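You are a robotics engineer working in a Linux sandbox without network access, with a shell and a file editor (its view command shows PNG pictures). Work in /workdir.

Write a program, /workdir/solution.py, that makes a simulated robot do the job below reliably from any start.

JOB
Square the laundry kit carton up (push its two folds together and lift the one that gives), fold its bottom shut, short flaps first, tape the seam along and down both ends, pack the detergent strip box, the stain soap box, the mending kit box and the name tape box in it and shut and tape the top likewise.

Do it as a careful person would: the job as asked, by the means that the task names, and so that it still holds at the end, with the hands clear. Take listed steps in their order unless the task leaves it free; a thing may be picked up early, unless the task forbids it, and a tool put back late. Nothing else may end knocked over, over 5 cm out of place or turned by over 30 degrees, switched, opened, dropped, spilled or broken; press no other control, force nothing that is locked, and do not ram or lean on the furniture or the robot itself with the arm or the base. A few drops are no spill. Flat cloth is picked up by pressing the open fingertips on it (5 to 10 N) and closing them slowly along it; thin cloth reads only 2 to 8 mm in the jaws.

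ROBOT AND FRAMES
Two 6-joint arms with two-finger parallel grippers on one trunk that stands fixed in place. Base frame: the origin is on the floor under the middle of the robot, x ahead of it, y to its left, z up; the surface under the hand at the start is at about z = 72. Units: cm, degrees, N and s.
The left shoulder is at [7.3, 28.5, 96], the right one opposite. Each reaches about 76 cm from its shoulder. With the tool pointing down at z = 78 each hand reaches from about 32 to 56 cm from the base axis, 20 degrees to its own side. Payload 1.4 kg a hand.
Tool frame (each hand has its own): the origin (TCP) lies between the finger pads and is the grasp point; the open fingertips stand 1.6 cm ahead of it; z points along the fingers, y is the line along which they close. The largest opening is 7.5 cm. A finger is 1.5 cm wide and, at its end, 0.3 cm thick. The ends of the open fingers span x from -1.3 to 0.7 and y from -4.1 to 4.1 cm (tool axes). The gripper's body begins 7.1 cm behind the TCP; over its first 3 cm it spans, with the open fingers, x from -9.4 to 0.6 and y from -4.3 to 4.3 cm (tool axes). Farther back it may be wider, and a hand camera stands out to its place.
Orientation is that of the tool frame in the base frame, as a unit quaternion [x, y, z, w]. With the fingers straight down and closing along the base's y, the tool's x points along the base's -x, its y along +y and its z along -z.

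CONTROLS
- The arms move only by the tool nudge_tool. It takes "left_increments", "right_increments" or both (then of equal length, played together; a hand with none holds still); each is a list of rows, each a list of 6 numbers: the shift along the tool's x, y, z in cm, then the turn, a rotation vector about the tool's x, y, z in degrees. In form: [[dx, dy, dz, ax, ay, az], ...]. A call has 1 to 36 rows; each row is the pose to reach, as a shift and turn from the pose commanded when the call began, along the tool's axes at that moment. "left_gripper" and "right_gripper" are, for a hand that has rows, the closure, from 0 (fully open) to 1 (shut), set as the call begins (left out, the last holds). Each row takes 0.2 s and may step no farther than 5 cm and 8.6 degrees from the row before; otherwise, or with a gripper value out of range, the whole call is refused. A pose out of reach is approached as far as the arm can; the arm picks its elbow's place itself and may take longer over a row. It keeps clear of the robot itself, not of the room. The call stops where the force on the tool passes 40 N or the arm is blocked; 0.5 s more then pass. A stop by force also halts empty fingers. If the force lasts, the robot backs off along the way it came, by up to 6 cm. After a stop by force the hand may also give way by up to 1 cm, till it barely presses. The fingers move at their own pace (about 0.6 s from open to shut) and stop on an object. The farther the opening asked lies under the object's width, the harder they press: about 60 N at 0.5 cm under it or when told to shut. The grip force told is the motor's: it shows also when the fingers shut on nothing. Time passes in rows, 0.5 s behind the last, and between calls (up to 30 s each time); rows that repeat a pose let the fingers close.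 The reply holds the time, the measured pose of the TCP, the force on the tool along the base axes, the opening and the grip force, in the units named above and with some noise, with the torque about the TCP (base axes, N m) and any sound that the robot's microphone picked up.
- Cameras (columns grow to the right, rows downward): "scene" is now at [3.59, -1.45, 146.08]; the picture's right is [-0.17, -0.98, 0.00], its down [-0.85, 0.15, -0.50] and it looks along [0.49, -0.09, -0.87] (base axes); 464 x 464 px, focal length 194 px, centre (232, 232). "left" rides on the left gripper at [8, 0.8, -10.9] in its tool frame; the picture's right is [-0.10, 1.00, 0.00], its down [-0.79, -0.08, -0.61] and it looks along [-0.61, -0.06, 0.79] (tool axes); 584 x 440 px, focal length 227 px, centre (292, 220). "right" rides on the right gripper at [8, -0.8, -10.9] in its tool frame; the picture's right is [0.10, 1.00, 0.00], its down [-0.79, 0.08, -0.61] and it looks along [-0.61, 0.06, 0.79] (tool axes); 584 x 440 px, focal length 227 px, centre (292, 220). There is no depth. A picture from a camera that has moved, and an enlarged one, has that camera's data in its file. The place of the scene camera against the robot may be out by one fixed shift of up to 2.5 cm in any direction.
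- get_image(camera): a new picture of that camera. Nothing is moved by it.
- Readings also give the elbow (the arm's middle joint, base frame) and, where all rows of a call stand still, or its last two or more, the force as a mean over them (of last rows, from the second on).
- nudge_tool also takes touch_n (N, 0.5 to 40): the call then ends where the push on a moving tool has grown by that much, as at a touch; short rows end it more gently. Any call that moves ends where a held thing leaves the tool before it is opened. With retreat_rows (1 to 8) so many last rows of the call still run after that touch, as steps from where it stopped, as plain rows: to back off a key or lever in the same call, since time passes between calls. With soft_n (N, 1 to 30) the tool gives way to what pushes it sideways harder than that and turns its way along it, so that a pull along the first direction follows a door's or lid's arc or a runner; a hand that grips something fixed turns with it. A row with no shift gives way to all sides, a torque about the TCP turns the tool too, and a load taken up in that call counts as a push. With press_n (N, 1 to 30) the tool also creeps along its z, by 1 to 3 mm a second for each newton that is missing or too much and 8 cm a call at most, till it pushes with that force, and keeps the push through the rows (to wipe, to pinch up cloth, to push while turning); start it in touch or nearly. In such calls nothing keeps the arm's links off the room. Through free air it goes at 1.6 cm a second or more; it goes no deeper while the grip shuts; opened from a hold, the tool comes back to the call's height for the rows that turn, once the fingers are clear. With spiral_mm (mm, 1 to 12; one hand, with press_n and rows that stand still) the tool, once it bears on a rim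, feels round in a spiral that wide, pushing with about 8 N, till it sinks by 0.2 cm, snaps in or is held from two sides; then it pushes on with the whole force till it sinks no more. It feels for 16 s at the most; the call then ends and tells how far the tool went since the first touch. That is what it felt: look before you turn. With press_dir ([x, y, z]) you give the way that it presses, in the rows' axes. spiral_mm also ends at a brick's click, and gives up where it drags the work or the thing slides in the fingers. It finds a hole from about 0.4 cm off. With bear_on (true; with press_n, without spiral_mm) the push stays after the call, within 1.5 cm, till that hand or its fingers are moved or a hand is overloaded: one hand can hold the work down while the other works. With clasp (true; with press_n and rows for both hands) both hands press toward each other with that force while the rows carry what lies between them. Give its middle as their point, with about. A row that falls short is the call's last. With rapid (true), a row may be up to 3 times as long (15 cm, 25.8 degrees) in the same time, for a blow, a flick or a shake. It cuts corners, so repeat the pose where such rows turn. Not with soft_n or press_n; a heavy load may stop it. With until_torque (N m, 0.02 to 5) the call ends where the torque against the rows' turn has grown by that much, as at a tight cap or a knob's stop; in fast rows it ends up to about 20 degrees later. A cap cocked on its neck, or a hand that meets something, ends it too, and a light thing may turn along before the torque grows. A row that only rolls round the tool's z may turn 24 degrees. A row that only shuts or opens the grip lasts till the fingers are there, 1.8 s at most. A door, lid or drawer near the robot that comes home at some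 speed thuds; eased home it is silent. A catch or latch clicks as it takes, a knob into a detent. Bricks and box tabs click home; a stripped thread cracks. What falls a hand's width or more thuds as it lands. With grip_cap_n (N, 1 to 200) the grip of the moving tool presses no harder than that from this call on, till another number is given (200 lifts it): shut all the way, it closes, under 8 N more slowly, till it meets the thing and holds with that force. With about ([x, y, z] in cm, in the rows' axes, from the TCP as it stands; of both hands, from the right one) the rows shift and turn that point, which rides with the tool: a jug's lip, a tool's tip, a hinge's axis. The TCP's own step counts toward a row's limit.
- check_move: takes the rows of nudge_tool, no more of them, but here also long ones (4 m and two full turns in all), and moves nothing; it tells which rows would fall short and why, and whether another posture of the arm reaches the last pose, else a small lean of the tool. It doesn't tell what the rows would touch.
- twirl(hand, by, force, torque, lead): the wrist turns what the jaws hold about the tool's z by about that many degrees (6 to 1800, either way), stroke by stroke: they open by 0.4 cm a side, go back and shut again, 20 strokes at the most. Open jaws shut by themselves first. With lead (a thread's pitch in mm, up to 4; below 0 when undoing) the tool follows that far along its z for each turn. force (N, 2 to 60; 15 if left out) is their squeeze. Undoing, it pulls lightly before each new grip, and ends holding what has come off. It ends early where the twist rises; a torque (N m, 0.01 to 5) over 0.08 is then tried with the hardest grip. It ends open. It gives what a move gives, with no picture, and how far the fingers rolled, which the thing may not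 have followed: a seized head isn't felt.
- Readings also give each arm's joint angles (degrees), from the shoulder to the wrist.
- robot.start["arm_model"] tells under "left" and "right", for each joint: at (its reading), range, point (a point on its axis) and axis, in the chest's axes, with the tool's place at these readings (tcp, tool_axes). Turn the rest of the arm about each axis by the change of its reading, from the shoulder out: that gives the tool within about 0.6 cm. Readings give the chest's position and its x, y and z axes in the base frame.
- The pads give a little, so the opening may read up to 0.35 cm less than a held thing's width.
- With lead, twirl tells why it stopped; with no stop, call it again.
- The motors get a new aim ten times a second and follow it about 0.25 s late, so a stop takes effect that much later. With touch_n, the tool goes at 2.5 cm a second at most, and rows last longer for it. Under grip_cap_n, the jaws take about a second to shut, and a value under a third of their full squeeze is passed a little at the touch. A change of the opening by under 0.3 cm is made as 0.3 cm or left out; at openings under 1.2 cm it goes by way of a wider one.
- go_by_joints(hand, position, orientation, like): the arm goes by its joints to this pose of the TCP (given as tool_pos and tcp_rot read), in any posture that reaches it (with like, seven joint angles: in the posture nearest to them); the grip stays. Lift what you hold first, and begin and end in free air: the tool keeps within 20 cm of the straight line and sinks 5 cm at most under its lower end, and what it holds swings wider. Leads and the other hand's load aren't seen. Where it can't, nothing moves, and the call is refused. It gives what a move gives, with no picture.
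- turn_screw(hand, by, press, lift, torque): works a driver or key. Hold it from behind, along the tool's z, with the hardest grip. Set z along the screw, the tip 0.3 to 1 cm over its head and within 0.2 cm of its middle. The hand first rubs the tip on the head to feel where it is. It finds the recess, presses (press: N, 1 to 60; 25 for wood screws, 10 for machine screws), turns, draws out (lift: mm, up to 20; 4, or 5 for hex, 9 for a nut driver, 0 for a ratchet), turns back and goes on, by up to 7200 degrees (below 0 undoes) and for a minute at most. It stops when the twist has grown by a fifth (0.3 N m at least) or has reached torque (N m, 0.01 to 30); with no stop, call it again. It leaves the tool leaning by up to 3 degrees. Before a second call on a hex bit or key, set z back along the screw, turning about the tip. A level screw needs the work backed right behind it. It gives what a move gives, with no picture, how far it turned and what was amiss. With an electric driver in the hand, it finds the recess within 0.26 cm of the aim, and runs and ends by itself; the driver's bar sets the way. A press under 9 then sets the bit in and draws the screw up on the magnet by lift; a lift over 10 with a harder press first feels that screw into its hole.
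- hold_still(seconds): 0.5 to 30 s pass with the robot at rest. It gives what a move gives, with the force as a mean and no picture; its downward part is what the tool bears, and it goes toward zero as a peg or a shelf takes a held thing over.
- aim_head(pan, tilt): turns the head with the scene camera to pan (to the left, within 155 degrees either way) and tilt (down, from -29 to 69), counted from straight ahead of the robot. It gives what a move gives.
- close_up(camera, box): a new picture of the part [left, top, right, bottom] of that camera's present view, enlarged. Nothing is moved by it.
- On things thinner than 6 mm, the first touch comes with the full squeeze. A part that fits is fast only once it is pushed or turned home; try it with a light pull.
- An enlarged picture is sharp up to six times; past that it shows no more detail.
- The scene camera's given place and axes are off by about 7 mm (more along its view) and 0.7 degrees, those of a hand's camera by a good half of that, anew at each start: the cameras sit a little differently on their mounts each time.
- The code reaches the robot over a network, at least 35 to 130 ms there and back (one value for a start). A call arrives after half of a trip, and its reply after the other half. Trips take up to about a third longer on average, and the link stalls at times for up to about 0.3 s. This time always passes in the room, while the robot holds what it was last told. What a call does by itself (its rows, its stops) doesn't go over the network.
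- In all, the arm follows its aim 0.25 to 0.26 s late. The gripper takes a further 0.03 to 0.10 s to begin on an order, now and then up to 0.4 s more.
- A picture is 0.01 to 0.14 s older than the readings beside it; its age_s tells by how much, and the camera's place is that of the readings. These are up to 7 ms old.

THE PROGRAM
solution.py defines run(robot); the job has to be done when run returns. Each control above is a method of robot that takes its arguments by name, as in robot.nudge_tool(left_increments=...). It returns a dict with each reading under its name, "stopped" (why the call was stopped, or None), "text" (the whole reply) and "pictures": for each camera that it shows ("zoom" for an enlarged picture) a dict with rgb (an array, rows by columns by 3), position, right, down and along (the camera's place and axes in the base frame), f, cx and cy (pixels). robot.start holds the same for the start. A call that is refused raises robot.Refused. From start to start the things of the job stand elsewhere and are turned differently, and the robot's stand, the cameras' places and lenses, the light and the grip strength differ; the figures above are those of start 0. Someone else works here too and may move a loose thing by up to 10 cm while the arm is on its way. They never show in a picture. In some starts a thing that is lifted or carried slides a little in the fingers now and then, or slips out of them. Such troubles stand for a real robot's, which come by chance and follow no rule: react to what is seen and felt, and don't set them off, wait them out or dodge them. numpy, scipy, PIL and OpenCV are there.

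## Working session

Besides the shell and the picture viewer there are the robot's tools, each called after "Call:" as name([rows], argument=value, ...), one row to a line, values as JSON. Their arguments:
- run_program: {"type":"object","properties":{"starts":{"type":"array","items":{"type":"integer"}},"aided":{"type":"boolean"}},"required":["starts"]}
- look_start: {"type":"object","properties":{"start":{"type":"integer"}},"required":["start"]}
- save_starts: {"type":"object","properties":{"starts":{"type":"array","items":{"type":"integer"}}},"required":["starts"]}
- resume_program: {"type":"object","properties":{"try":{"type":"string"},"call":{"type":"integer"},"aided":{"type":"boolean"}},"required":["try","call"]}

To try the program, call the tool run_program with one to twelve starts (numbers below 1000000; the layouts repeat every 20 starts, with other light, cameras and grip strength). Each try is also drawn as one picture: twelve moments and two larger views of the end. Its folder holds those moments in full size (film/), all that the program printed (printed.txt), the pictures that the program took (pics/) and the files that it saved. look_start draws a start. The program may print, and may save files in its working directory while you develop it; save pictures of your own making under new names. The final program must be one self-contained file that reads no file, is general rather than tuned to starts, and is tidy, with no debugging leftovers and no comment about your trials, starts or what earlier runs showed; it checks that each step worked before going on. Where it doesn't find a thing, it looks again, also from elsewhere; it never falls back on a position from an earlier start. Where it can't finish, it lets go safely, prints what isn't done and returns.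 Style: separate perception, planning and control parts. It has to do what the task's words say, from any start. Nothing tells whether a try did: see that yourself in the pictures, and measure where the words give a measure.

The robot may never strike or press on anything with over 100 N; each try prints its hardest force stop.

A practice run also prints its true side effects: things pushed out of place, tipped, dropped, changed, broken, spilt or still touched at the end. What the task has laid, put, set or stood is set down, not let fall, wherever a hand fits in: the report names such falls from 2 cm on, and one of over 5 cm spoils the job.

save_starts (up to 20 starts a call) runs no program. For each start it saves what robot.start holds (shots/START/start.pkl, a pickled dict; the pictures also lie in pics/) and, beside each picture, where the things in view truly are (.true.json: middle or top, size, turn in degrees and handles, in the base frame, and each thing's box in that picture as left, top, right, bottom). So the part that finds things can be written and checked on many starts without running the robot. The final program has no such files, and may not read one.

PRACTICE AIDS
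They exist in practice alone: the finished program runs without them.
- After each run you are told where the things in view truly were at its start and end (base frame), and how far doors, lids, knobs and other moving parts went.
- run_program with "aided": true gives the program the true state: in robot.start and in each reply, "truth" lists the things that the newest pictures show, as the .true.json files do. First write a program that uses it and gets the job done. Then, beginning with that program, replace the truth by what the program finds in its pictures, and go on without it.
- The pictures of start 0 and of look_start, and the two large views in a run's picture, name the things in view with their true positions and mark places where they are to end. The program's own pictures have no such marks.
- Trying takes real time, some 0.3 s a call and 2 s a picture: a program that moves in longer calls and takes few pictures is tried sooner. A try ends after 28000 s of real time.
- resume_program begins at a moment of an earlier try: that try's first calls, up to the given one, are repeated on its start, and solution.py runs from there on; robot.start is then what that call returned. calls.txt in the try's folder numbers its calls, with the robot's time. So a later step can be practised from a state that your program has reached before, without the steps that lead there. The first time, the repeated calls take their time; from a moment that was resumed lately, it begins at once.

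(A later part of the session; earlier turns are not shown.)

```bash
cd /workdir; cat lib/g_square.py lib/h_turn.py
```

```text
# ======================================================================================
# Skills
# ======================================================================================

LYING_X = 40.0
WORK_PLACE = np.array([36.5, -9.0])


class Squaring(Cell):
    """Opening the flat carton into a square tube."""
    FACE = np.array([-0.3, 0.95, -0.6])  # where the finger's side bears on a wall
    ARC = (20, 17), (29, 13), (41, 10), (55, 7), (70, 5), (85, 3)  # the walls' angle and the push that it takes

    def square_up(self):
        for attempt in range(7):
            if self.carton['spread'] < 10:
                self.bring_out()
            if self.carton['spread'] < 60 and not self.raise_fold(min(28 + 3 * attempt, 36)):
                self.find_tube(self.carton, 10, 15)
                continue
            self.overfold(min(10 + 7 * attempt, 30))
            if self.carton['spread'] > 86 - attempt:
                return
        raise Failed('the carton is not squared up')

    def floor_wall(self, carton=None):
        """A frame under the wall that the tube lies on, x along the tube and y to the left."""
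        carton = carton or self.carton
        return carton.foot @ pose(rot(Z, -90), [7.5 * cos(carton['spread']), 0, 0])

    def farthest(self, thing):
        """How far a thing reaches beyond the board's middle line."""
        return apply(inv(self.board.foot), thing.corners())[:, 0].max()

    def drag(self, thing, ways, press):
        """Press shut fingertips on a thing and take it along their ways."""
        above = {side: shifted(way[0], 4 * Z) for side, way in ways.items()}
        self.go_both(**above, opening=0.0) if len(ways) == 2 else self.go(*above, *above.values(), 0.0)
        self.confirm(thing)
        self.servo(**{side: shifted(way[0], 1.8 * Z) for side, way in ways.items()}, tries=1, speed=6)
        for side in ways:
            self.move(**{side: shifted(self.arms[side].aim, -4 * Z)}, speed=2, touch_n=press)
        ways = {side: [shifted(T, self.arms[side].aim[:3, 3] - way[0][:3, 3]) for T in way] for side, way in ways.items()}
        print('  drag', self.left.force.round(), self.right.force.round(), end=' ')
        self.move(**{side: way[1:] for side, way in ways.items()}, speed=4, hold=1)
        print(self.left.force.round(), self.right.force.round())
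        self.move(**{side: shifted(self.arms[side].aim, 6 * Z) for side in ways}, speed=10)

    def fold_room(self, carton):
        """The room that the hands have at the two folds of a flat carton."""
        B, options = self.floor_wall(carton), variants((0, 12, -12, 25), (0, 10, 20))
        return min(self.ranked(side, options, lambda *c: [B @ tip_at(tool_down(*c), [0, y, up]) for up in (0, 5)], but=self.loose())[0][1]
                   for side, y in (('left', 12.3), ('right', -27.5)))

    def bring_out(self):
        """Slide the flat carton to where the hands get at both its folds."""
        for _ in range(3):
            start = self.carton
            if self.fold_room(start) > 1.5:
                return
            goals = [start.changed(x=x, y=y, yaw=self.board['yaw'] + 90 + turn) for turn in range(-28, 29, 4) for x, y, _ in
                     apply(self.board.foot, [[x, y, 0] for x in (0, 2, 4, 6) for y in (-2, 0, 2)])]
            goal = max((goal for goal in goals if self.farthest(goal) < 22.5), key=lambda goal: min(self.fold_room(goal), 2.8)
                       - np.dot(gap(goal.foot, self.board.foot @ level(7, 0, 90, 0)), (0.3, 0.04)))
            frames = [between(self.floor_wall(), self.floor_wall(goal), s) for s in np.linspace(0, 1, 4)]

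            def way(y, azimuth, x, lean):
                return [tip_at(tool_down(azimuth, lean), apply(B, [x, y, 0.8])) for B in frames]

            tasks = [(variants((y,), (heading(frames[0][:2, 3] - arm.kin.base) + turn for turn in (0, -30, -60)), (0, 4, -4, 8), (15, 0, 30)), way)
                     for arm, y in ((self.left, 7), (self.right, -18))]
            choices = self.plan_both(*tasks, but=[start])
            print('  bring', apply(inv(self.board.foot), goal.foot[:3, 3]).round(), round(goal['yaw'] - start['yaw']), round(self.fold_room(start), 1), round(self.fold_room(goal), 1))
            self.drag(start, {side: way(*choice) for side, choice in zip(self.arms, choices)}, 8)
            self.find_tube(goal, 8, 25)

    def find_tube(self, expected, span, turn):
        self.carton = expected
        floor = self.floor_wall()[:3, 3]
        views = self.watch(expected)
        tubes = [self.tube_on(floor, expected['yaw'], spread) for spread in (2, 20, 40, 60, 76, 90, 104)]
        tubes = [search(tube, views, (span, 4), turn, 1.6)[0] for tube in tubes]
        best = max(tubes, key=lambda tube: quality(tube, views, 0.8))
        best = scan(fitted(best, views, 2, 4)[0], 'spread', best['spread'] + np.arange(-8, 9, 2), views)
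        self.carton, rating = fitted(best.changed(spread=max(best['spread'], 2)), views, 1, 2, spread=4)
        if rating < 0.5:
            self.find_carton(best, spread=10)

    @staticmethod
    def tube_on(floor, yaw, spread):
        x, y, _ = floor - rot(Z, yaw) @ X * 7.5 * cos(spread)
        return Carton(x, y, yaw, 'lying', spread=spread)

    def raise_fold(self, push):
        """Push the folds together and lift the right one till the walls stand; False if it did not give.

        A fingertip on the board has only just hold of the flat fold, so it lifts that once, then again with a deeper hold."""
        B, yaw, spread = self.floor_wall(), self.carton['yaw'], self.carton['spread']
        inward, standing, flat = B[:3, 1], self.tube_on(B[:3, 3], yaw, 90), spread < 10
        outward = np.clip((LYING_X - B[0, 3]) / B[0, 0], 0, max(0.0, 19.8 - self.farthest(self.carton)))
        drift = np.clip(WORK_PLACE[1] + 2 - B[1, 3], min(apply(inv(B), self.board.foot[:3, 3])[1] + 1.5, 0.0), 0.0)
        first, floors = (2.0, 0.5) if flat else (spread, 2.2), [0.0, 0.0]

        def left(turn, lean, angle=0.0, out=0.0, up=0.0, force=0.0, down=0.0):
            T = B @ tip_at(rot(X, -np.interp(angle, (35, 85), (13, 33))) @ tool_down(turn, lean), [0, 11.3 + out, floors[0] + up])
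            return self.left.kin.straining(T, -force * inward - down * Z)

        def right(turn, lean, angle, depth, out=0.0, up=0.0, force=0.0):
            R = rot(X, np.interp(depth, (0.5, 1.3), (0.08 * angle - 2, 13 - 0.05 * angle))) @ tool_down(turn, lean + 0.1 * angle)
            fold = np.array([0, -11, 2 * PLY]) + rot(X, -angle) @ [0, -15.1, -2 * PLY]
            T = B @ tip_at(R, fold - Y * (bulge(R, Y, depth) + out) + Z * (floors[1] + up - depth))
            return self.right.kin.straining(T, force * inward)

        def swing(*steps, **options):
            """Both hands through steps (angle, depth, force) of the fold's arc; True if they were stopped."""
            return self.move([left(*l, angle, 0, 0.003 * angle, max(force, 2), 2) for angle, _, force in steps],
                             [right(*r, angle, depth, 0, 0, force) for angle, depth, force in steps], **options)

        def give_up():
            self.move(*([shifted(arm.pose, up * Z + 1.5 * arm.way * inward) for up in (0.5, 7)] for arm in self.arms.values()), speed=8)
            return False

        l = self.plan('left', variants((0, 12), (10, 0, 20, 30)), lambda *c: [left(*c, 85), left(*c, 85, 1, 5)],
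                      but=self.loose(), touch=[Block(*standing.bounds())], least=-1.5)
        r = self.plan('right', variants((0, -12, 12, -25, 25), (15, 8, 0, -6)), lambda *c: [right(*c, 2, 0.5, 1.3), right(*c, 2, 0.5), right(*c, 90, 2)],
                      but=[self.carton], least=-1.5)
        finger = np.vstack([placed(left(*l, angle, 1.7), hand_balls(0)) for angle in (0, 85)])
        if any(Block(*packet.bounds()).distance(finger) < 0.3 for packet in self.packets.values()):
            self.go('left', left(*l, 0, -0.5, 7), 0.0)
            self.move(left=[left(*l, 0, out, up) for out, up in ((-0.5, 1.7), (1.7, 1.4), (4.7, 1.2), (1, 3))], speed=5)
        self.go_both(left(*l, first[0], 1, 5), right(*r, *first, 1.3, 5), 0.0)
        self.confirm(self.carton)
        self.servo(left(*l, first[0], 1, 2), right(*r, *first, 1.3, 2 * flat), tries=2, speed=8)
        for i, arm in enumerate((self.left, self.right)[:1 + flat]):
            self.move(**{arm.side: shifted(arm.aim, -4 * Z)}, speed=2, touch_n=8)
            floors[i] = max(arm.tip[2] - BOARD_Z, -0.8)
        if max(floors) > 1.0:
            return give_up()
        self.move(left(*l, first[0], 1, 0, 0, 2), right(*r, *first, 1.1), speed=3, hold=1)
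        swing((*first, 3), speed=3, hold=1)
        if flat:
            for angle, force, down, slide in ((3, 10, 2, 0), (3, 10, 2, outward), (3, push, 4, 0), (12, push, 4, 0)):
                B = B @ pose(p=slide * X)
                self.carton = self.tube_on(B[:3, 3], yaw, 2)
                stopped = self.move(left(*l, 0, 0, 0, force, down), right(*r, angle, 0.5, 0, 0, force), speed=4 if angle < 5 else 2, hold=1)
                if stopped or min(self.left.force @ inward, -self.right.force @ inward) < 0.5 * force:
                    return give_up()
            apart_flat = np.linalg.norm(self.left.tip - self.right.tip)
            if swing(*[(angle, 0.4, force) for angle, force in self.ARC[:3]], speed=5, hold=1):
                return give_up()
            if np.linalg.norm(self.left.tip - self.right.tip) > apart_flat:
                swing((20, 0.4, 14), (3, 0.4, 8), (2, 0.4, 0), speed=5)
                return give_up()
            if swing(*[(angle, 0.4, force) for angle, force in self.ARC[3:]], speed=5, hold=10):
                return give_up()
            self.move(left(*l, 85, 0, 0, 2, 2), [right(*r, *step) for step in ((60, 0.4, 1), (40, 0.4, 1.5), (22, 0.4, 2), (14, 2.0, 1.5))], speed=8, hold=6)
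            swing((14, 2.0, 3), (14, 2.0, 16), speed=4, hold=1)
        if swing(*[(angle, 1.3, force) for angle, force in self.ARC if angle > first[0]], speed=5) or np.linalg.norm(self.right.force) > 16:
            return give_up()
        self.move([left(*l, 85, out, 0.7, 3) for out in (0, drift)], [shifted(self.right.aim, out * inward) for out in (0, drift)], speed=4)
        self.carton = self.tube_on(apply(B, [0, drift, 0]), yaw, 85)
        self.left.busy = True
        return True

    def overfold(self, seconds, angle=146):
        """Lean the walls past the square, so that they spring back to it."""
        B = self.floor_wall()

        def right(yaw, lean, tilt, a, radius=14.3):
            R = rot(X, -tilt) @ tool_down(yaw, lean)
            return B @ tip_at(R, [0, -10.8 - radius * cos(a), radius * sin(a)], self.FACE)

        r = self.plan('right', variants((0, 15, -15), (28, 20, 36, 12), (25, 18, 10)),
                      lambda *c: [right(*c, a) for a in (70, 102, angle)], but=self.loose(), least=-1.5)
        if self.left.busy:
            self.left.busy = False
            self.move(right=right(*r, 102, 14.6), speed=4, spin=20)
            self.move(left=[shifted(self.left.aim, apply(B, v) - B[:3, 3]) for v in ([0, 3, 3], [0, 18, 13])], speed=10)
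        else:
            self.go('right', right(*r, 62, 19), 0.0)
            self.confirm(self.carton)
            self.move(right=[right(*r, 72, 14.8), right(*r, 102, 14.6)], speed=6)
        self.make_way('left', self.right.kin.balls(self.right.kin.solve(np.array([right(*r, a) for a in (110, angle)]))), 4)
        self.move(right=[right(*r, a) for a in (112, 125)], speed=5)
        self.move(right=[right(*r, a) for a in (138, angle + 8)], speed=2.5, touch_n=10)
        self.wait(seconds)
        self.move(right=[right(*r, a, 14.5) for a in (125, 110, 95, 85)] + [right(*r[:2], 10, 70, 17)], speed=6)
        self.move(right=shifted(self.right.aim, 5 * Z - 4 * B[:3, 1]))
        self.find_tube(self.tube_on(B[:3, 3], self.carton['yaw'], 90), 8, 10)


class Pinch:
    """One of two fingertips that carry the carton between them.

    `stages` lists the carton's motion so far and the hand's turn (a rotation vector), which it follows in part.
    The wall rises `height` above the fingertip, and the hand comes and goes `clear` cm out from it."""

    def __init__(self, arm, point, normal, stages, height, clear):
        self.arm, self.point, self.normal, self.stages, self.height, self.clear = arm, point, normal, stages, height, clear
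        self.toward = heading(-stages[len(stages) // 2][0][:3, :3] @ normal)
        self.azimuth = heading(point - [*arm.kin.base, 0])

    def pose(self, yaw, lean, veer, share, stage=0, out=0.0, up=0.0, force=0.0):
        motion, turn = self.stages[stage]
        normal = motion[:3, :3] @ self.normal
        R = spun(share * turn * Z) @ spun(turn * (1, 1, 0)) @ leant(self.azimuth + yaw, lean, self.toward + veer)
        T = tip_at(R, apply(motion, self.point) + normal * (bulge(R, -normal, self.height) + out) + up * Z)
        return self.arm.kin.straining(T, -force * normal) if force else T

    def task(self, leans, veers, shares):
        options, last = [], len(self.stages) - 1
        for cost, choice in variants((0, 30, -30, 60, -60, 90, -90), leans, veers, shares):
            off = [apply(self.pose(*choice, k), TIP) - apply(self.stages[k][0], self.point) for k in (0, last)]
            options.append((0.5 * cost + 2.5 * max(0.0, np.linalg.norm(off, axis=1).max() - 0.9), choice))
        return options, lambda *c: [self.pose(*c, 0, self.clear, 5), *(self.pose(*c, k, 0, 0, 7) for k in range(0, last + 1, 2)),
                                    self.pose(*c, last, self.clear, 5)]


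HANGING = 35.0  # the tube's tilt when it hangs from a hinge of its roof


class Turning(Squaring):
    """Moving the carton about, standing it up and turning it over."""

    def clearance(self, carton, but=()):
        """How far a carton would be from the other things, the platform and from overhanging the board."""
        T, half = carton.bounds()
        grid = np.array(list(itertools.product(np.linspace(-1, 1, 7), np.linspace(-1, 1, 7), (-0.95, -0.3, 0.4, 1))))
        balls = np.column_stack([apply(T, grid * half), np.zeros(len(grid))])
        over = np.abs(apply(inv(self.board.foot), balls[:, :3])[:, 0]).max() - 16.5
        return min(5.0 - over, *(obstacle.distance(balls) for obstacle in [PLATFORM, *self.obstacles([self.carton, *but])]))

    def spinning_room(self, place, but=()):
        return min(self.clearance(Carton(*place, yaw, 'stilts'), but) for yaw in range(0, 180, 30))

    def strain(self, place):
        """The cost of working at a place: for being off the best one, and far from the left shoulder."""
        return 0.12 * np.linalg.norm((place - WORK_PLACE) * (2, 1)) + 0.6 * max(0.0, math.dist(place, self.left.kin.base) - 53)

    def place_merit(self, place, but=()):
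        return min(self.spinning_room(place, but), 3.0) - self.strain(place)

    def work_place(self, but=()):
        """Where the carton is worked on: within reach of both arms, with room to spin it."""
        places = apply(self.board.foot, [[x, y, 0] for x in np.arange(-6, 3.1, 1.5) for y in np.arange(-10, 12.6, 2.5)])[:, :2]
        return max(sorted(places, key=self.strain)[:40], key=lambda place: self.place_merit(place, but))

    def leftward(self, point):
        """The direction in which two hands best face each other across a point."""
        return unit(unit([*(self.left.kin.base - point[:2]), 0]) - unit([*(self.right.kin.base - point[:2]), 0]))

    def plan_carry(self, points, stages, height, *options):
        """The room left, and both hands' pinches with their choices, for taking two opposite points through stages."""
        normal = unit(points[0] - points[1])
        way = 1 if (stages[len(stages) // 2][0][:3, :3] @ normal) @ self.leftward(points.mean(0)) > 0 else -1
        flare = max(0.0, *(-self.carton[name] for name in Carton.UPPER))
        pinches = [Pinch(arm, point, sign * normal, stages, height, 3 + 0.7 * FLAP * sin(flare))
                   for arm, point, sign in zip(self.arms.values(), points[::way], (way, -way))]
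        left, *choices = self.rank_both(*(pinch.task(*options) for pinch in pinches), but=[self.carton])
        return left, pinches, choices

    def carry(self, pinches, choices, squeeze):
        """Close two fingertips on the carton, take it through their stages and let go."""
        def poses(*where):
            return [pinch.pose(*choice, *where) for pinch, choice in zip(pinches, choices)]

        last, clear = len(pinches[0].stages) - 1, pinches[0].clear
        self.go_both(*poses(0, clear, 5), 0.0)
        self.confirm(self.carton)
        self.move(*poses(0, clear - 0.5), speed=10)
        self.servo(*poses(0, 0.8), tries=1, speed=6)
        asked = squeeze
        for attempt in range(4):
            self.move(*poses(0, 0, 0, asked), speed=4, hold=3)
            felt = np.mean([pinch.arm.force @ pinch.normal for pinch in pinches])
            print('  pinch', round(asked, 1), round(felt, 1), round(np.linalg.norm(self.left.tip - self.right.tip), 1))
            if felt > 0.8 * squeeze or attempt == 3 or self.carton.limp:
                break
            asked += min(squeeze - felt + 1, 0.55 * squeeze)
        ways = zip(*(poses(k, 0, 0, asked) for k in range(1, last + 1)))
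        if self.move(*map(list, ways), speed=6, spin=22, hold=2):
            away = unit(self.left.tip - self.right.tip)
            self.move(*([shifted(arm.pose, 3 * arm.way * away + up * Z) for up in (0, 5)] for arm in self.arms.values()), speed=8)
        else:
            self.move(*poses(last, clear - 1.5), speed=4)
            self.move(*poses(last, clear, 5), speed=12)

    def plan_shift(self, start, goal):
        """The best plan for carrying the standing carton from start to goal."""
        turn, plans = goal['yaw'] - start['yaw'], []
        stages = [(level(*(start.foot[:2, 3] * (1 - s) + goal.foot[:2, 3] * s), start['yaw'] + turn * s, BOARD_Z + up) @ inv(start.foot),
                   Z * turn * (s - 0.5)) for s, up in zip((0, 0.02, 0.25, 0.5, 0.75, 0.98, 1), (0, 0.7, 0.7, 0.7, 0.7, 0.7, 0))]
        rise = start.bounds()[1][2] * 2 - start.rim
        skew = start.limp * (np.clip(0.6 - 0.025 * turn, 0, 1.5) - 7.5 * cos(start['spread']))  # this diagonal keeps the walls square
        for axis in (0, 1):
            normal = start.foot[:3, axis]
            if abs(stages[3][0][:3, :3] @ normal @ self.leftward(goal.foot[:3, 3])) > 0.45:
                points = start.foot[:3, 3] + (start.rim - 3) * Z + np.outer((1, -1), normal * HALF[axis] + skew * start.foot[:3, 1 - axis])
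                plans.append(self.plan_carry(points, stages, 3 + rise, (38, 28, 50), (0, 30, -30), (0.6, 0.9, 0.3)))
        return max(plans, key=lambda plan: plan[0], default=(-99, None, None))

    def shift_to(self, x, y, yaw, within=(2.5, 9.0)):
        """Carry the standing carton to a place, stage by stage; True if it had to be moved.

        `yaw` less the present one is the whole turn."""
        for tries in range(7):
            start = self.carton
            turn = yaw - start['yaw']
            if math.dist((x, y), (start['x'], start['y'])) < within[0] and abs(turn) < within[1]:
                return tries > 0
            whole = 1 / math.ceil(max(abs(turn), 1) / 100)
            for share in (whole, 0.7 * whole, 0.45 * whole):
                step = start.changed(x=x, y=y, yaw=start['yaw'] + share * turn, spread=90)
                left, pinches, choices = self.plan_shift(start, step)
                if left > 0:
                    break
            else:
                raise Failed('the hands cannot shift the carton')
            self.carry(pinches, choices, 5.0 if self.packets else 9.0)
            self.find_carton(step, 5, 20)
        raise Upset('the carton does not get to its place')

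    def plan_tipping(self, toward, place, turn, pinch, reach, height, roll=56.0):
        """A plan for tipping the carton toward a heading so that it ends at a place, turned a little.

        It tips about the foot edge `reach` ahead of its middle; `pinch` is how far ahead of that middle and how high
        the short walls are held, and `height` how high its middle stands."""
        start = level(self.carton['x'], self.carton['y'], toward, BOARD_Z)
        edge, middle, stages = np.array([reach, 0, 0]), np.array([0, 0, height]), []
        down = level(*place, toward + turn, BOARD_Z) @ pose(p=[-height, 0, 0])
        landing = apply(down, rot(Y, roll) @ (middle - edge))
        for angle, s, up in ((0, 0, 0), (0.15 * roll, 0.1, 0.6), (0.4 * roll, 0.3, 1), (0.7 * roll, 0.6, 1), (roll, 1, 1),
                             (roll, 1, -0.2), (0.7 * roll + 27, 1, -0.3), (0.35 * roll + 58, 1, -0.3), (90, 1, -0.1)):
            R = rot(Z, toward + turn * s) @ rot(Y, angle)
            foot = down[:3, 3] if s == 1 else apply(start, middle) * (1 - s) + landing * s - R @ (middle - edge)
            motion = pose(R, [*foot[:2], BOARD_Z + up]) @ pose(p=-edge) @ inv(start)
            stages.append((motion, R[:, 1] * (min(angle, roll) - roll / 2) + Z * turn * (s - 0.5)))
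        points = apply(start, [[pinch[0], side * HALF[0], pinch[1]] for side in (1, -1)])
        return self.plan_carry(points, stages, 12, (55, 45, 65, 35), (0, 20, -20, 40, -40), (0.6,))

    def turn_over(self, place):
        """Tip the carton from its stilts onto a long wall, and on to its shut end."""
        lower, upper = dict.fromkeys(Carton.LOWER, 90), dict.fromkeys(Carton.UPPER, 90)
        for _ in range(4):
            if self.carton.stance == 'upright':
                return
            if self.carton.stance == 'stilts':
                self.shift_to(*place, self.carton['yaw'] + wrapped(heading(self.leftward(place)) - self.carton['yaw'], 180), (5, 15))
                ways, tipping = (self.carton['yaw'] - 90, self.carton['yaw'] + 90), ((-5, 14), HALF[1], WALL + FLAP)
            else:
                ways, tipping = (self.carton['yaw'] - 90,), ((-3.3, 8), WALL + PLY, HALF[1])
            turn = np.clip(wrapped(heading(self.leftward(place)) - self.carton['yaw'], 180), -20, 20)
            plans = {toward: self.plan_tipping(toward, place, turn, *tipping) for toward in ways}
            toward = max(plans, key=lambda toward: plans[toward][0])
            print('  tip', {round(k): round(v[0], 1) for k, v in plans.items()})
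            if plans[toward][0] < -0.5:
                raise Failed('the hands cannot tip the carton')
            self.carry(*plans[toward][1:], 9.0)
            yaw = toward + turn + 90
            stances = [Carton(*place, yaw, 'lying', **upper), Carton(*place, yaw, 'upright', **lower), Carton(*place, yaw, 'stilts', **upper)]
            self.find_carton(stances.pop(self.carton.stance == 'lying'), 9, 20, stances)
        if self.carton.stance != 'upright':
            raise Upset('the carton has not turned over')

    def raising(self, place, toward):
        """The poses of the lying tube's middle as it is lifted by its near end, swung round and pivoted upright."""
        lying, reach = self.carton, WALL + FLAP

        def tilted(edge, yaw, tilt, up=0.0):
            return level(*edge, yaw, BOARD_Z + up) @ pose(rot(Y, tilt)) @ pose(p=[-reach, 0, HALF[1]])

        yaw, edge = lying['yaw'] - 90, place - HALF[1] * rot(Z, toward)[:2, 0]
        start = tilted(lying.foot[:2, 3] + reach * rot(Z, yaw)[:2, 0], yaw, 0)
        hanging, stages = tilted(edge, toward, HANGING, 1.5), [start]
        for s, tilt, up in ((0, 16, 0), (0, HANGING, 1.5), (0.33, HANGING, 1.5), (0.67, HANGING, 1.5)):
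            T = tilted((0, 0), yaw + wrapped(toward - yaw) * s, tilt, up)
            T[:2, 3] = start[:2, 3] * (1 - s) + hanging[:2, 3] * s
            stages.append(T)
        return stages + [hanging] + [tilted(edge, toward, tilt) for tilt in np.linspace(HANGING, 90, 7)]

    def stand_up(self, place):
        """Take the lying tube by the roof's near flap, let it hang, and pivot it upright on its far end."""
        lying, plans = self.carton, []
        aims = [(toward, *(place + share * (lying.foot[:2, 3] - place) + (ahead, 0))) for share, ahead in ((0, 0), (0.8, 0), (0.8, 3))
                for toward in (-80, -72, -90, 70, 80)]
        stages = {aim: self.raising(np.array(aim[1:]), aim[0]) for aim in aims}
        hull = np.array(list(itertools.product(np.linspace(-1, 1, 9), np.linspace(-1, 1, 5), (-1, 1)))) * [WALL + FLAP, *HALF]
        hulls = {aim: np.column_stack([np.vstack([apply(T, hull) for T in way]), np.zeros(len(way) * len(hull))]) for aim, way in stages.items()}
        free = {aim: min(obstacle.distance(balls[len(hull):]) for obstacle in [PLATFORM, *self.obstacles([lying])]) for aim, balls in hulls.items()}
        costs = {aim: max(0.0, 2 - free[aim]) + 0.1 * (i % 5) + 1.0 * (i > 4) for i, aim in enumerate(aims)}

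        def way(along, veer, roll, bend, aim):
            z, y = rot(Z, veer) @ X, Z * roll
            grip = pose(np.column_stack([np.cross(y, z), y, z]), [-WALL - FLAP + 2.4, along, HALF[1] - PLY])
            start, bends = stages[aim][0], [bend, bend - 6] + [24] * 5 + [22, 20, 17, 14, 11, 8]
            bent = start @ shifted(turned(grip, Y, bend, grip[:3, 3]), 0.8 * Z)
            held = [T @ turned(grip, Y, angle, [-WALL, 0, HALF[1]]) for T, angle in zip(stages[aim], bends)]
            return [shifted(bent, -3.2 * start[:3, 0] + 3.5 * Z), shifted(bent, -2.3 * start[:3, 0]), bent, *held, shifted(held[-1], 4 * Z)]

        for side, arm in self.arms.items():
            options = variants(np.array([3, 0, 5.5, -3]) * arm.way, np.array([35, 50, 20, 62, 0]) * -arm.way, (1, -1), (30, 37, 44))
            options = [(0.5 * cost + 0.03 * choice[3] + costs[aim], (*choice, aim)) for cost, choice in options for aim in sorted(aims, key=costs.get)[:8]]
            plans.append((*self.ranked(side, options, way, 5.0, but=[lying])[0][:3], side))
        _, left, choice, side = max(plans, key=lambda plan: plan[0])
        print('  stand', side, round(left, 1), np.array(choice[:4]), np.round(choice[4]), round(free[choice[4]], 1))
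        if left < -1.5:
            raise Failed('no hand can stand the carton up')
        arm, poses = self.arms[side], way(*choice)
        self.make_way(self.other(side).side, np.vstack([*arm.kin.balls(arm.kin.solve(np.array(poses)), OPEN), hulls[choice[4]][::3]]))
        self.go(side, poses[0], 5.0)
        self.confirm(lying)
        self.reach(**{side: poses[1:3]}, speed=8)
        self.move(**{side: poses[3]}, speed=3, grip={side: 0.0}, hold=2)
        self.move(**{side: poses[4:9]}, speed=8, spin=25, hold=3)
        self.move(**{side: shifted(poses[9], -2.5 * Z)}, speed=1.5, touch_n=4)
        low = np.clip(arm.aim[2, 3] - poses[9][2, 3], -2.5, 1.0) - 0.15
        self.move(**{side: [shifted(T, low * Z * k) for T, k in zip(poses[10:-1], (1, 1, 0.9, 0.7, 0.4, 0))]}, speed=5)
        self.move(**{side: shifted(arm.aim, -2 * Z)}, speed=2, touch_n=4)
        self.move(**{side: arm.aim}, grip={side: 4.0}, hold=3)
        self.move(**{side: shifted(arm.aim, 7 * Z)}, speed=10)
        toward, x, y = choice[4]
        self.find_carton(Carton(x, y, toward - 90, 'stilts'), 9, 20, [lying, lying.changed(x=x, y=y, yaw=toward + 90)])
        if self.carton.stance == 'lying':
            raise Upset('the carton has fallen back')
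```

```bash
cd /workdir; cat lib/j_tape.py lib/m_job.py
```

```text
class Handling(Folding):
    """Finding the tape gun and moving it about with the right hand; a hold is the hand's pose along the gun's own axes."""
    WEIGHT, MASS_POINT = 4.7, np.array([-1.5, -1.2, 2.9])

    @staticmethod
    def hold_on(gun, flip, lean, tilt=0.0):
        """A hold on the handle from above; it lies farther back where the plate would be in the fingers' way."""
        point = apply(gun.frame, (-9.5 if gun.up == Gun.FLAT else -11.8, *Gun.HANDLE[1:]))
        return inv(gun.frame) @ pose(tool_down(gun['yaw'] + flip, lean), point + (0.035 * abs(tilt) - 0.6) * Z)

    @staticmethod
    def reaching(gun, hold, tilt):
        """The hand's pose for a hold; if it comes tilted, the gun rolls into line as the fingers close."""
        T = gun.frame @ hold
        return turned(T, gun.foot[:3, 0], tilt, T[:3, 3])

    def bearing(self, gun, hold, push=(0, 0, 0)):
        """The command that holds the gun at a pose against its weight and pushes with its roller."""
        kin, back = self.right.kin, inv(hold)
        return kin.straining(kin.straining(gun @ hold, self.WEIGHT * Z, apply(back, self.MASS_POINT)), push, apply(back, Gun.ROLLER))

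    def gun_spots(self, yaws, up=Gun.FLAT):
        """Places for the gun on the right part of the board."""
        spots = [Gun(*apply(self.board.foot, [x, y, 0])[:2], self.board['yaw'] + yaw, up)
                 for x, y, yaw in itertools.product(range(-6, 13, 3), range(-39, -14, 3), yaws)]
        return [gun for gun in spots if (np.abs(apply(inv(self.board.foot), gun.balls()[2:, :3])[:, :2]) < (16, 43)).all()]

    def find_gun(self):
        """Find the gun near where it was last known, however it has come to rest."""
        others, views = self.loose([self.gun]), []
        for attempt in range(5):
            last, (T, half) = self.gun, self.gun.bounds()
            points = apply(T, CORNERS * (half + np.array([2, 3, 0]) * (1 + 2 * attempt)))
            taken = [view.posture for view in views if view.camera == 'right']
            fresh = self.look_from('right', points, unlike=taken, near=22 + 3 * attempt, far=38 + 4 * attempt), self.overview(points, 12)
            views = views[-2:] + [view for view in fresh if view is not None]
            fits = [fitted(last, views, 12, 30, others)]
            if fits[0][1] < 0.7:
                fits += [fitted(Gun(last['x'], last['y'], 0, up), views, 20 + 6 * attempt, 180, others) for up in Gun.STANCES]
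            found, rating = max(fits, key=lambda fit: fit[1])
            if rating > 0.42:
                self.gun = found
            if rating > 0.7 - 0.06 * attempt:
                return
        raise Failed('the tape gun is not found')

    def take_gun(self, hold, tilt=0.0):
        arm, T = self.right, self.reaching(self.gun, hold, tilt)
        self.go('right', shifted(T, 8 * Z), 6.0)
        self.confirm(self.gun)
        self.move(right=shifted(T, 3 * Z), speed=10)
        self.servo(right=T, tries=2, speed=6)
        self.move(right=arm.aim, grip={'right': 0.0}, hold=4)
        print('  width', arm.width, arm.force.round())
        if not -0.6 < arm.width - (2.2 if self.gun.up in (Gun.FLAT, Gun.FLIPPED) else 3.4) < 1.1:
            self.release('right', 6.0, shifted(T, 9 * Z))
            raise Upset('the tape gun was not gripped')
        arm.held, arm.hold, arm.load, self.gun = self.gun, hold, placed(inv(hold), Gun.BALLS + [0, 0, 0, 0.7]), None
        self.move(right=[self.bearing(shifted(T @ inv(hold), up * Z), hold) for up in (1, 5 + 0.1 * abs(tilt))], speed=6)

    def release(self, side, opening, way):
        arm = self.arms[side]
        arm.held, arm.load = None, None
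        self.move(**{side: arm.aim}, grip={side: opening}, grip_cap_n=200, hold=3)
        self.move(**{side: way}, speed=10)

    def lay_gun(self, gun):
        """Set the gun down; one that is set down on a slant settles in the stance that it leans to."""
        hold, T = self.right.hold, gun.frame
        self.go('right', self.bearing(shifted(T, 6 * Z), hold), speed=15)
        self.move(right=self.bearing(shifted(T, 2.5 * Z), hold), speed=8)
        self.servo(right=shifted(T @ hold, 1.5 * Z), tries=1, speed=6)
        self.move(right=[self.bearing(T, hold), T @ hold], speed=2, hold=1, touch_n=16)
        self.gun = Gun(gun['x'], gun['y'], gun['yaw'], max(Gun.STANCES, key=lambda up: np.dot(up, gun.up)))
        out = self.right.aim @ pose(p=-4.5 * Z)
        self.release('right', 5.6, [out, shifted(out, 5 * Z)])

    def holds(self, gun):
        """The ranked ways (flip, lean, tilt) to take the gun where it is."""
        options = [(cost + 0.05 * abs(choice[2]), choice) for cost, choice in variants((0, 180), (10, 25, -5, -20, 40, -35), (0, 12, -12, 24, -24))]

        def way(*choice):
            return [shifted(self.reaching(gun, self.hold_on(gun, *choice), choice[2]), up * Z) for up in (0, 8)]

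        roll = Cluster(gun.balls()[4:] - [0, 0, 0, 3 if gun.up == Gun.FLAT else 1])
        return self.ranked('right', options, way, 6.0, but=[self.gun], avoid=[roll])

    def plan_move(self, goals):
        """The room left, the best hold and tilt to take the gun with, and the best of some goals (cost, gun) for that hold."""
        plans = []
        for merit, left, choice, _ in self.holds(self.gun)[:8]:
            hold = self.hold_on(self.gun, *choice)
            put = self.ranked('right', [(cost, (goal, goal.frame)) for cost, goal in goals], lambda _, T: [T @ hold, shifted(T @ hold, 6 * Z)],
                              5.0, but=[self.gun], load=placed(inv(hold), Gun.BALLS))[0]
            plans.append((min(merit, put[0]) + 0.3 * (merit + put[0]), min(left, put[1]), (hold, choice[2]), put[2][0]))
        return max(plans, key=lambda plan: plan[0])[1:]

    def plan_righting(self):
        """A move that rolls the gun about its length, toward lying on its plate."""
        toward, rolls = (Gun.ON_BACK, (82, 76)) if self.gun.up == Gun.FLIPPED else (Gun.FLAT, (66, 56, 48))
        middle = apply(self.board.foot, [2, -28, 0])
        return self.plan_move([(0.5 * i + 0.08 * math.dist(middle, spot.foot[:3, 3]), spot) for i, roll in enumerate(rolls) for spot in
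                               self.gun_spots(range(0, 360, 30), np.multiply(self.gun.up, cos(roll)) + np.multiply(toward, sin(roll)))])

    def topple(self, thing, half, height, cost):
        """Push a thing that stands on edge over with a fingertip, at some height; `cost` rates its own y (1) or the opposite way."""
        def way(toward, yaw, lean):
            R, ahead = tool_down(yaw, lean), thing.foot[:3, 1] * toward
            start = thing.foot[:3, 3] + height * Z - ahead * (half + bulge(R, ahead, 2.0))
            return [tip_at(R, start + ahead * along + up * Z) for along, up in ((-2, 6), (-2, 0), (0.85 * height, 0), (0.85 * height, 6))]

        costs = {toward: cost(toward) for toward in (1, -1)}
        options = [(price + costs[choice[0]], choice) for price, choice in variants(costs, (0, 30, -30, 60, -60, -90), (15, 0, 30, 45, 55))]
        side, (_, left, choice, _) = max(((side, self.ranked(side, options, way, but=[thing])[0]) for side in self.arms), key=lambda plan: plan[1][0])
        print('  topple', side, round(left, 1), choice, costs)
        if left < -1.0:
            raise Failed(f'the {thing.name} is out of reach')
        self.go(side, way(*choice)[0], 0.0)
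        self.move(**{side: way(*choice)[1:]}, speed=4)

    def topple_gun(self):
        """Tip the gun over to the side where it stays on the board and can be taken."""
        def cost(toward):
            T = turned(self.gun.frame, self.gun.foot[:3, 0], -90 * toward, apply(self.gun.foot, [0, 2.6 * toward, 0]))
            fallen = Gun(*apply(T, Gun.MIDDLE * Z)[:2], heading(T[:3, 0]), Gun.FLAT if T[2, 2] > 0 else Gun.FLIPPED)
            free = min(obstacle.distance(fallen.balls()) for obstacle in self.obstacles([self.gun]))
            beyond = (np.abs(apply(inv(self.board.foot), fallen.foot[:3, 3])[:2]) - (16, 44)).max()
            return 1.5 * (fallen.up == Gun.FLIPPED) + np.clip([-self.holds(fallen)[0][1], -free, beyond], 0, 6).sum()

        self.topple(self.gun, 2.9, 9.0, cost)

    def move_gun(self, goal):
        """Bring the gun to a place, and see that it lies there on its plate."""
        for moves in range(8):
            distance, angle = gap(self.gun.frame, goal.frame)
            if distance < 2.8 and angle < 12:
                return
            if not moves:
                self.find_gun()
            left, hold, place = self.plan_move([(0.0, goal)]) if self.gun.up == Gun.FLAT else self.plan_righting()
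            if left < -0.5 and self.gun.up == Gun.FLAT:
                spots = self.gun_spots(range(0, 360, 30))
                left, hold, place = self.plan_move([(np.dot(gap(spot.foot, goal.foot), (0.05, 0.02)), spot) for spot in spots])
            print('  gun', self.gun.up, np.round(list(self.gun.values.values())), round(left, 1), hold[1], np.round(list(place.values.values())), np.round(place.up, 2))
            if left < -0.5 and self.gun.up in (Gun.ON_BACK, Gun.ON_BELLY):
                self.topple_gun()
            elif left < -2.0:
                raise Failed('the tape gun cannot be taken where it lies')
            else:
                self.take_gun(*hold)
                self.lay_gun(place)
            self.find_gun()
        raise Failed('the tape gun does not get to its place')


class Taping(Handling):
    """Working the tape gun with the right hand while the left one holds the flaps down."""
    WORKING = pose(tool_down(180, -25), [-10, -2.6, 2.3])  # the hold to tape with
    # The roller's way: how far along the seam and how high over the lid, the gun's slope, and the push along and up in N.
    STRIP = ((19, 5, 80, 0, 0), (16, -5, 84, 0, 0), (12.6, -5, 84, -5, 0), (12.6, -2.8, 82, -4, 1), (12.6, 1, 79, -2.2, 1),
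             (10.7, 1.25, 76, -1, -7), (8, 1.25, 72, -1.5, -8), (4.5, 1.25, 67, -1, -8), (-5, 1.25, 55, -1.5, -8), (-5, 14, 55, 0, 0))

    @staticmethod
    def gun_on(S, along, up, slope, aside=0.0):
        """The gun's pose with its roller at a place over the seam S."""
        u, v = cos(slope) * X - sin(slope) * Z, sin(slope) * X + cos(slope) * Z
        return S @ tip_at(np.column_stack([u, v, np.cross(u, v)]), [along, aside, PLY + up], Gun.ROLLER)

    def holding(self, S, yaw, lean, up=0.5, force=0.0, along=-7.0):
        return self.left.kin.straining(S @ tip_at(tool_down(yaw, lean), [along, 0, up]), -force * Z)

    def taping_room(self, carton):
        """The room left when this carton is taped, and the left hand's turn and lean for it."""
        S, load = self.seam(carton), placed(inv(self.WORKING), Gun.BALLS)
        limits = dict(but=[self.carton, self.gun], touch=[Block(*carton.changed(**dict.fromkeys(Carton.UPPER, 90)).bounds())])
        _, right, _, q = self.ranked('right', variants(), lambda: [self.gun_on(S, *step[:3]) @ self.WORKING for step in self.STRIP],
                                     load=load, **limits)[0]
        _, left, choice, _ = self.ranked('left', variants((0, 10, -10), (45, 55, 35)), lambda *c: [self.holding(S, *c, 1.5), self.holding(S, *c, 7, 0, -11)],
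                                         OPEN, avoid=[Cluster(self.right.kin.balls(q[7], 2.3, load))], **limits)[0]
        return min(left, right), choice

    def taping_spot(self):
        """The carton where it is best taped, with room to spin it."""
        middle = self.work_place()
        spots = [self.carton.changed(x=middle[0] + x, y=middle[1] + y, yaw=yaw)
                 for x in (0, -2.5, 2.5) for y in (0, -3, -6, 3) for yaw in (-42, -50, -58, -66)]

        def merit(spot):
            spinning = min(self.clearance(spot.changed(yaw=yaw)) for yaw in range(0, 180, 30))
            far = max(0.0, math.dist(spot.foot[:2, 3], self.left.kin.base) - 54)
            return min(self.taping_room(spot)[0], 3.0) + min(spinning, 2.5) - 0.08 * math.dist(middle, spot.foot[:2, 3]) - 0.6 * far

        return max(spots, key=merit)

    def gun_place(self, carton):
        """Where the gun can lie so that the right hand takes it both ways, clear of the spinning carton."""
        spinning = Cluster(np.array([[carton['x'], carton['y'], BOARD_Z + z, 15.0] for z in (0, 8, 16)]))
        options = [(0.01 * (gun['yaw'] - self.board['yaw']) + 0.04 * math.dist(apply(inv(self.board.foot), gun.foot[:3, 3]), (4, -32, 0))
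                    + 0.3 * max(0.0, 5 - spinning.distance(gun.balls())), (gun,))
                   for gun in self.gun_spots(range(0, 100, 8)) if spinning.distance(gun.balls()) > 0]

        def way(gun):
            return [shifted(gun.frame @ hold, up * Z) for hold in (self.hold_on(gun, 0, 10), self.WORKING) for up in (0, 9)]

        return self.plan('right', options, way, opening=5.5, but=[self.gun, self.carton], avoid=[spinning])[0]

    def resting_place(self, home):
        """A place for the gun close to where it lay at first, where the hand has room to let go of it."""
        middle = apply(home.foot, [-3.6, -1, 0])
        places = [(0.08 * abs(turn) + 0.6 * abs(out), shifted(turned(home.foot, Z, turn, middle), out * self.board.foot[:3, 0]))
                  for turn in (0, 8, -8, 15, -15) for out in (0, 1.5)]
        guns = [(cost, Gun(*T[:2, 3], heading(T[:3, 0]))) for cost, T in places]
        return max(guns, key=lambda option: min(max(left for _, left, choice, _ in self.holds(option[1]) if not choice[2]), 3.0) - option[0])[1]

    def lay_strip(self, rack):
        """Lay one strip up the far end wall and along the seam, well past its middle; True if it came off the roll in one piece."""
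        S, (_, choice), off = self.seam(), self.taping_room(self.carton), np.zeros(5)

        def roller(*steps):
            return [self.bearing(self.gun_on(S, *step[:3]), self.WORKING, S[:3, :3] @ (step[3], 0, step[4])) for step in steps + off]

        def rolled():
            return apply(inv(S) @ self.right.pose @ inv(self.WORKING), Gun.ROLLER)[::2] - (0, PLY)

        self.go('left', self.holding(S, *choice, 9), OPEN)
        self.confirm(self.carton)
        self.servo(self.holding(S, *choice, 5.5), tries=1)
        self.move([self.holding(S, *choice, 2), self.holding(S, *choice, 0.5, 7)], speed=4, hold=2)
        print('  hold', self.left.force.round(), end=' ')
        self.move(self.left.kin.straining(self.left.aim, -np.clip(21 - self.left.force[2], 0, 12) * Z), speed=3, hold=2)
        print(self.left.force.round())
        self.left.busy, self.carton = True, self.carton.changed(**dict.fromkeys(Carton.UPPER, 90))
        self.find_gun()
        distance, angle = gap(self.gun.frame, rack.frame)
        if distance > 4.5 or angle > 20:
            raise Upset('the tape gun has been moved')
        self.take_gun(self.WORKING)
        self.go('right', *roller(self.STRIP[0]), speed=15)
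        self.move(right=roller(self.STRIP[1]), speed=8, hold=2)
        self.move(right=roller(self.STRIP[2]), speed=3, hold=2)
        wall, self.heard = rolled()[0], []
        off[0] = np.clip(wall - self.STRIP[2][0], -1.5, 1.5)
        self.move(right=roller(self.STRIP[3]), speed=3)
        for up in np.arange(-1.8, 4, 0.55):  # feel for the edge: a roller that flies over it breaks the tape
            self.move(right=roller((self.STRIP[4][0], up, *self.STRIP[4][2:])), speed=2, hold=1)
            print('  edge', round(up, 1), rolled(), self.heard[-1:])
            if rolled()[0] < wall - 0.9:
                break
        off[1] = np.clip(rolled()[1] - self.STRIP[5][1], -2, 2)
        self.move(right=roller(*self.STRIP[5:8]), speed=3, hold=1)
        print('  lid', rolled(), self.heard)
        whole = 'rip' in str(self.heard) and 'snap' not in str(self.heard) and rolled()[0] < self.STRIP[6][0]
        self.left.busy = False
        self.move([self.holding(S, *choice, 2.5), self.holding(S, *choice, 7, 0, -11)], speed=8)
        self.make_way('left', self.right.kin.balls(self.right.kin.solve(np.array(roller(*self.STRIP[7:]))), 2.3, self.right.load))
        if rolled()[0] < self.STRIP[6][0]:
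            self.move(right=roller(self.STRIP[8]), speed=3, hold=1)
        self.move(right=roller((rolled()[0] - off[0], *self.STRIP[9][1:])), speed=6)
        self.lay_gun(rack)
        return whole

    def shows_tape(self, views):
        """Whether tape is seen up to the seam's far end; looks from elsewhere while a part of that is hidden."""
        seen, banded = taped(self.seam(), views)
        for _ in range(2):
            if banded.mean() < 0.85 and not seen.all():
                views = views + self.watch(self.carton, elsewhere=True)
                seen, banded = taped(self.seam(), views)
        print('  taped', seen.sum(), banded.sum())
        return banded.sum() > 0.85 * seen.sum()

    def tape_end(self, spot, yaw, rack):
        """Turn one end of the carton away from the robot and tape the seam from there."""
        self.move_gun(rack)
        self.shift_to(spot['x'], spot['y'], yaw)
        before, whole = self.carton.foot, self.lay_strip(rack)
        views = self.find_carton(self.carton, 4, 10)
        whole = whole and gap(before, self.carton.foot)[0] < 3
        for name in ('long+', 'long-'):
            self.carton = scan(self.carton, name, (90, 55), views)
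        if not whole or min(self.carton['long+'], self.carton['long-']) < 90 or not self.shows_tape(views):
            raise Upset('the tape does not lie as it should')


# ======================================================================================
# The job
# ======================================================================================

class Job(Packing):
    """The steps in their order, each begun afresh after an upset."""

    def __init__(self, robot):
        super().__init__(robot)
        self.home = None
        self.steps = [('find the things', self.begin),
                      ('clear a place to work', self.clear_work_place),
                      ('square the carton up', self.square_up),
                      ('stand it on its top flaps', self.stand),
                      ('fold the bottom shut', lambda: self.fold_shut(False)),
                      ('tape the bottom', self.tape),
                      ('turn the carton over', lambda: self.turn_over(self.work_place())),
                      ('pack the four boxes', self.fill),
                      ('fold the top shut', lambda: self.fold_shut(True)),
                      ('tape the top', self.tape),
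                      ('put the tape gun back', self.finish)]

    def persist(self, step, *arguments):
        for self.upsets in range(5):
            try:
                if self.upsets:
                    self.let_go()
                    self.find_again()
                return step(*arguments)
            except Upset as upset:
                print(f'{upset}; trying again')
        raise Failed('it went wrong too often')

    def let_go(self):
        """Lift the hands, and put what they hold back where they took it."""
        self.move(*(shifted(arm.pose, 5 * Z * (arm.busy or arm.held is not None)) for arm in self.arms.values()), speed=8)
        for side, arm in self.arms.items():
            arm.busy, arm.astray = False, True
        for side, arm in self.arms.items():
            thing = arm.held
            if thing is not None and arm.load is not None:
                try:
                    self.lay_gun(thing) if isinstance(thing, Gun) else self.set_down(side, thing)
                except Upset as upset:
                    print(upset)
            if arm.held is not None:
                below = (arm.pose @ inv(arm.hold))[:, 3]
                if isinstance(thing, Gun):
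                    self.gun = Gun(*below[:2], thing['yaw'], Gun.ON_BACK)
                else:
                    self.packets[thing.name] = thing.changed(x=below[0], y=below[1])
                self.release(side, OPEN, arm.aim)

    def find_again(self):
        if self.carton.stance == 'lying' and not self.carton['short+']:
            self.find_tube(self.carton, 10, 20)
        else:
            self.find_carton(self.carton, 8, 20)

    def begin(self):
        self.survey()
        self.home = self.gun.changed()

    def stand(self):
        if self.carton['spread'] < 80:
            self.square_up()
        self.stand_up(self.work_place())

    def tape(self):
        spot = self.taping_spot()
        rack = self.gun_place(spot)
        if self.carton.stance == 'upright':
            rack = self.gun.changed()
        yaw = self.carton['yaw'] + wrapped(spot['yaw'] - self.carton['yaw'], 180)
        print('  tape', round(spot['x']), round(spot['y']), spot['yaw'], np.round(self.taping_room(spot)[0], 1), np.round(list(rack.values.values())))
        for turn in (0, -180):
            self.persist(self.tape_end, spot, yaw + turn, rack)

    def fill(self):
        side, spot = self.packing_spot()
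        print('  fill', side, round(spot['x']), round(spot['y']), spot['yaw'])
        self.persist(self.shift_to, spot['x'], spot['y'], self.carton['yaw'] + wrapped(spot['yaw'] - self.carton['yaw'], 180))
        if self.carton['short+'] > -15:
            self.persist(self.open_wide)
        for name in Packet.KINDS:
            if name in self.packets:
                self.persist(self.pack, name, side, spot)

    def finish(self):
        self.move_gun(self.resting_place(self.home))
        self.find_carton(self.carton)
        points = np.vstack([thing.corners() for thing in self.loose()])
        for side in self.arms:
            self.make_way(side, np.column_stack([points, np.zeros(len(points))]), 11)

    def work(self):
        try:
            while self.steps:
                self.persist(self.steps[0][1])
                del self.steps[0]
        except Failed as failure:
            print(f'Stopped: {failure}. Not done: ' + '; '.join(name for name, _ in self.steps) + '.')
            self.let_go()
```

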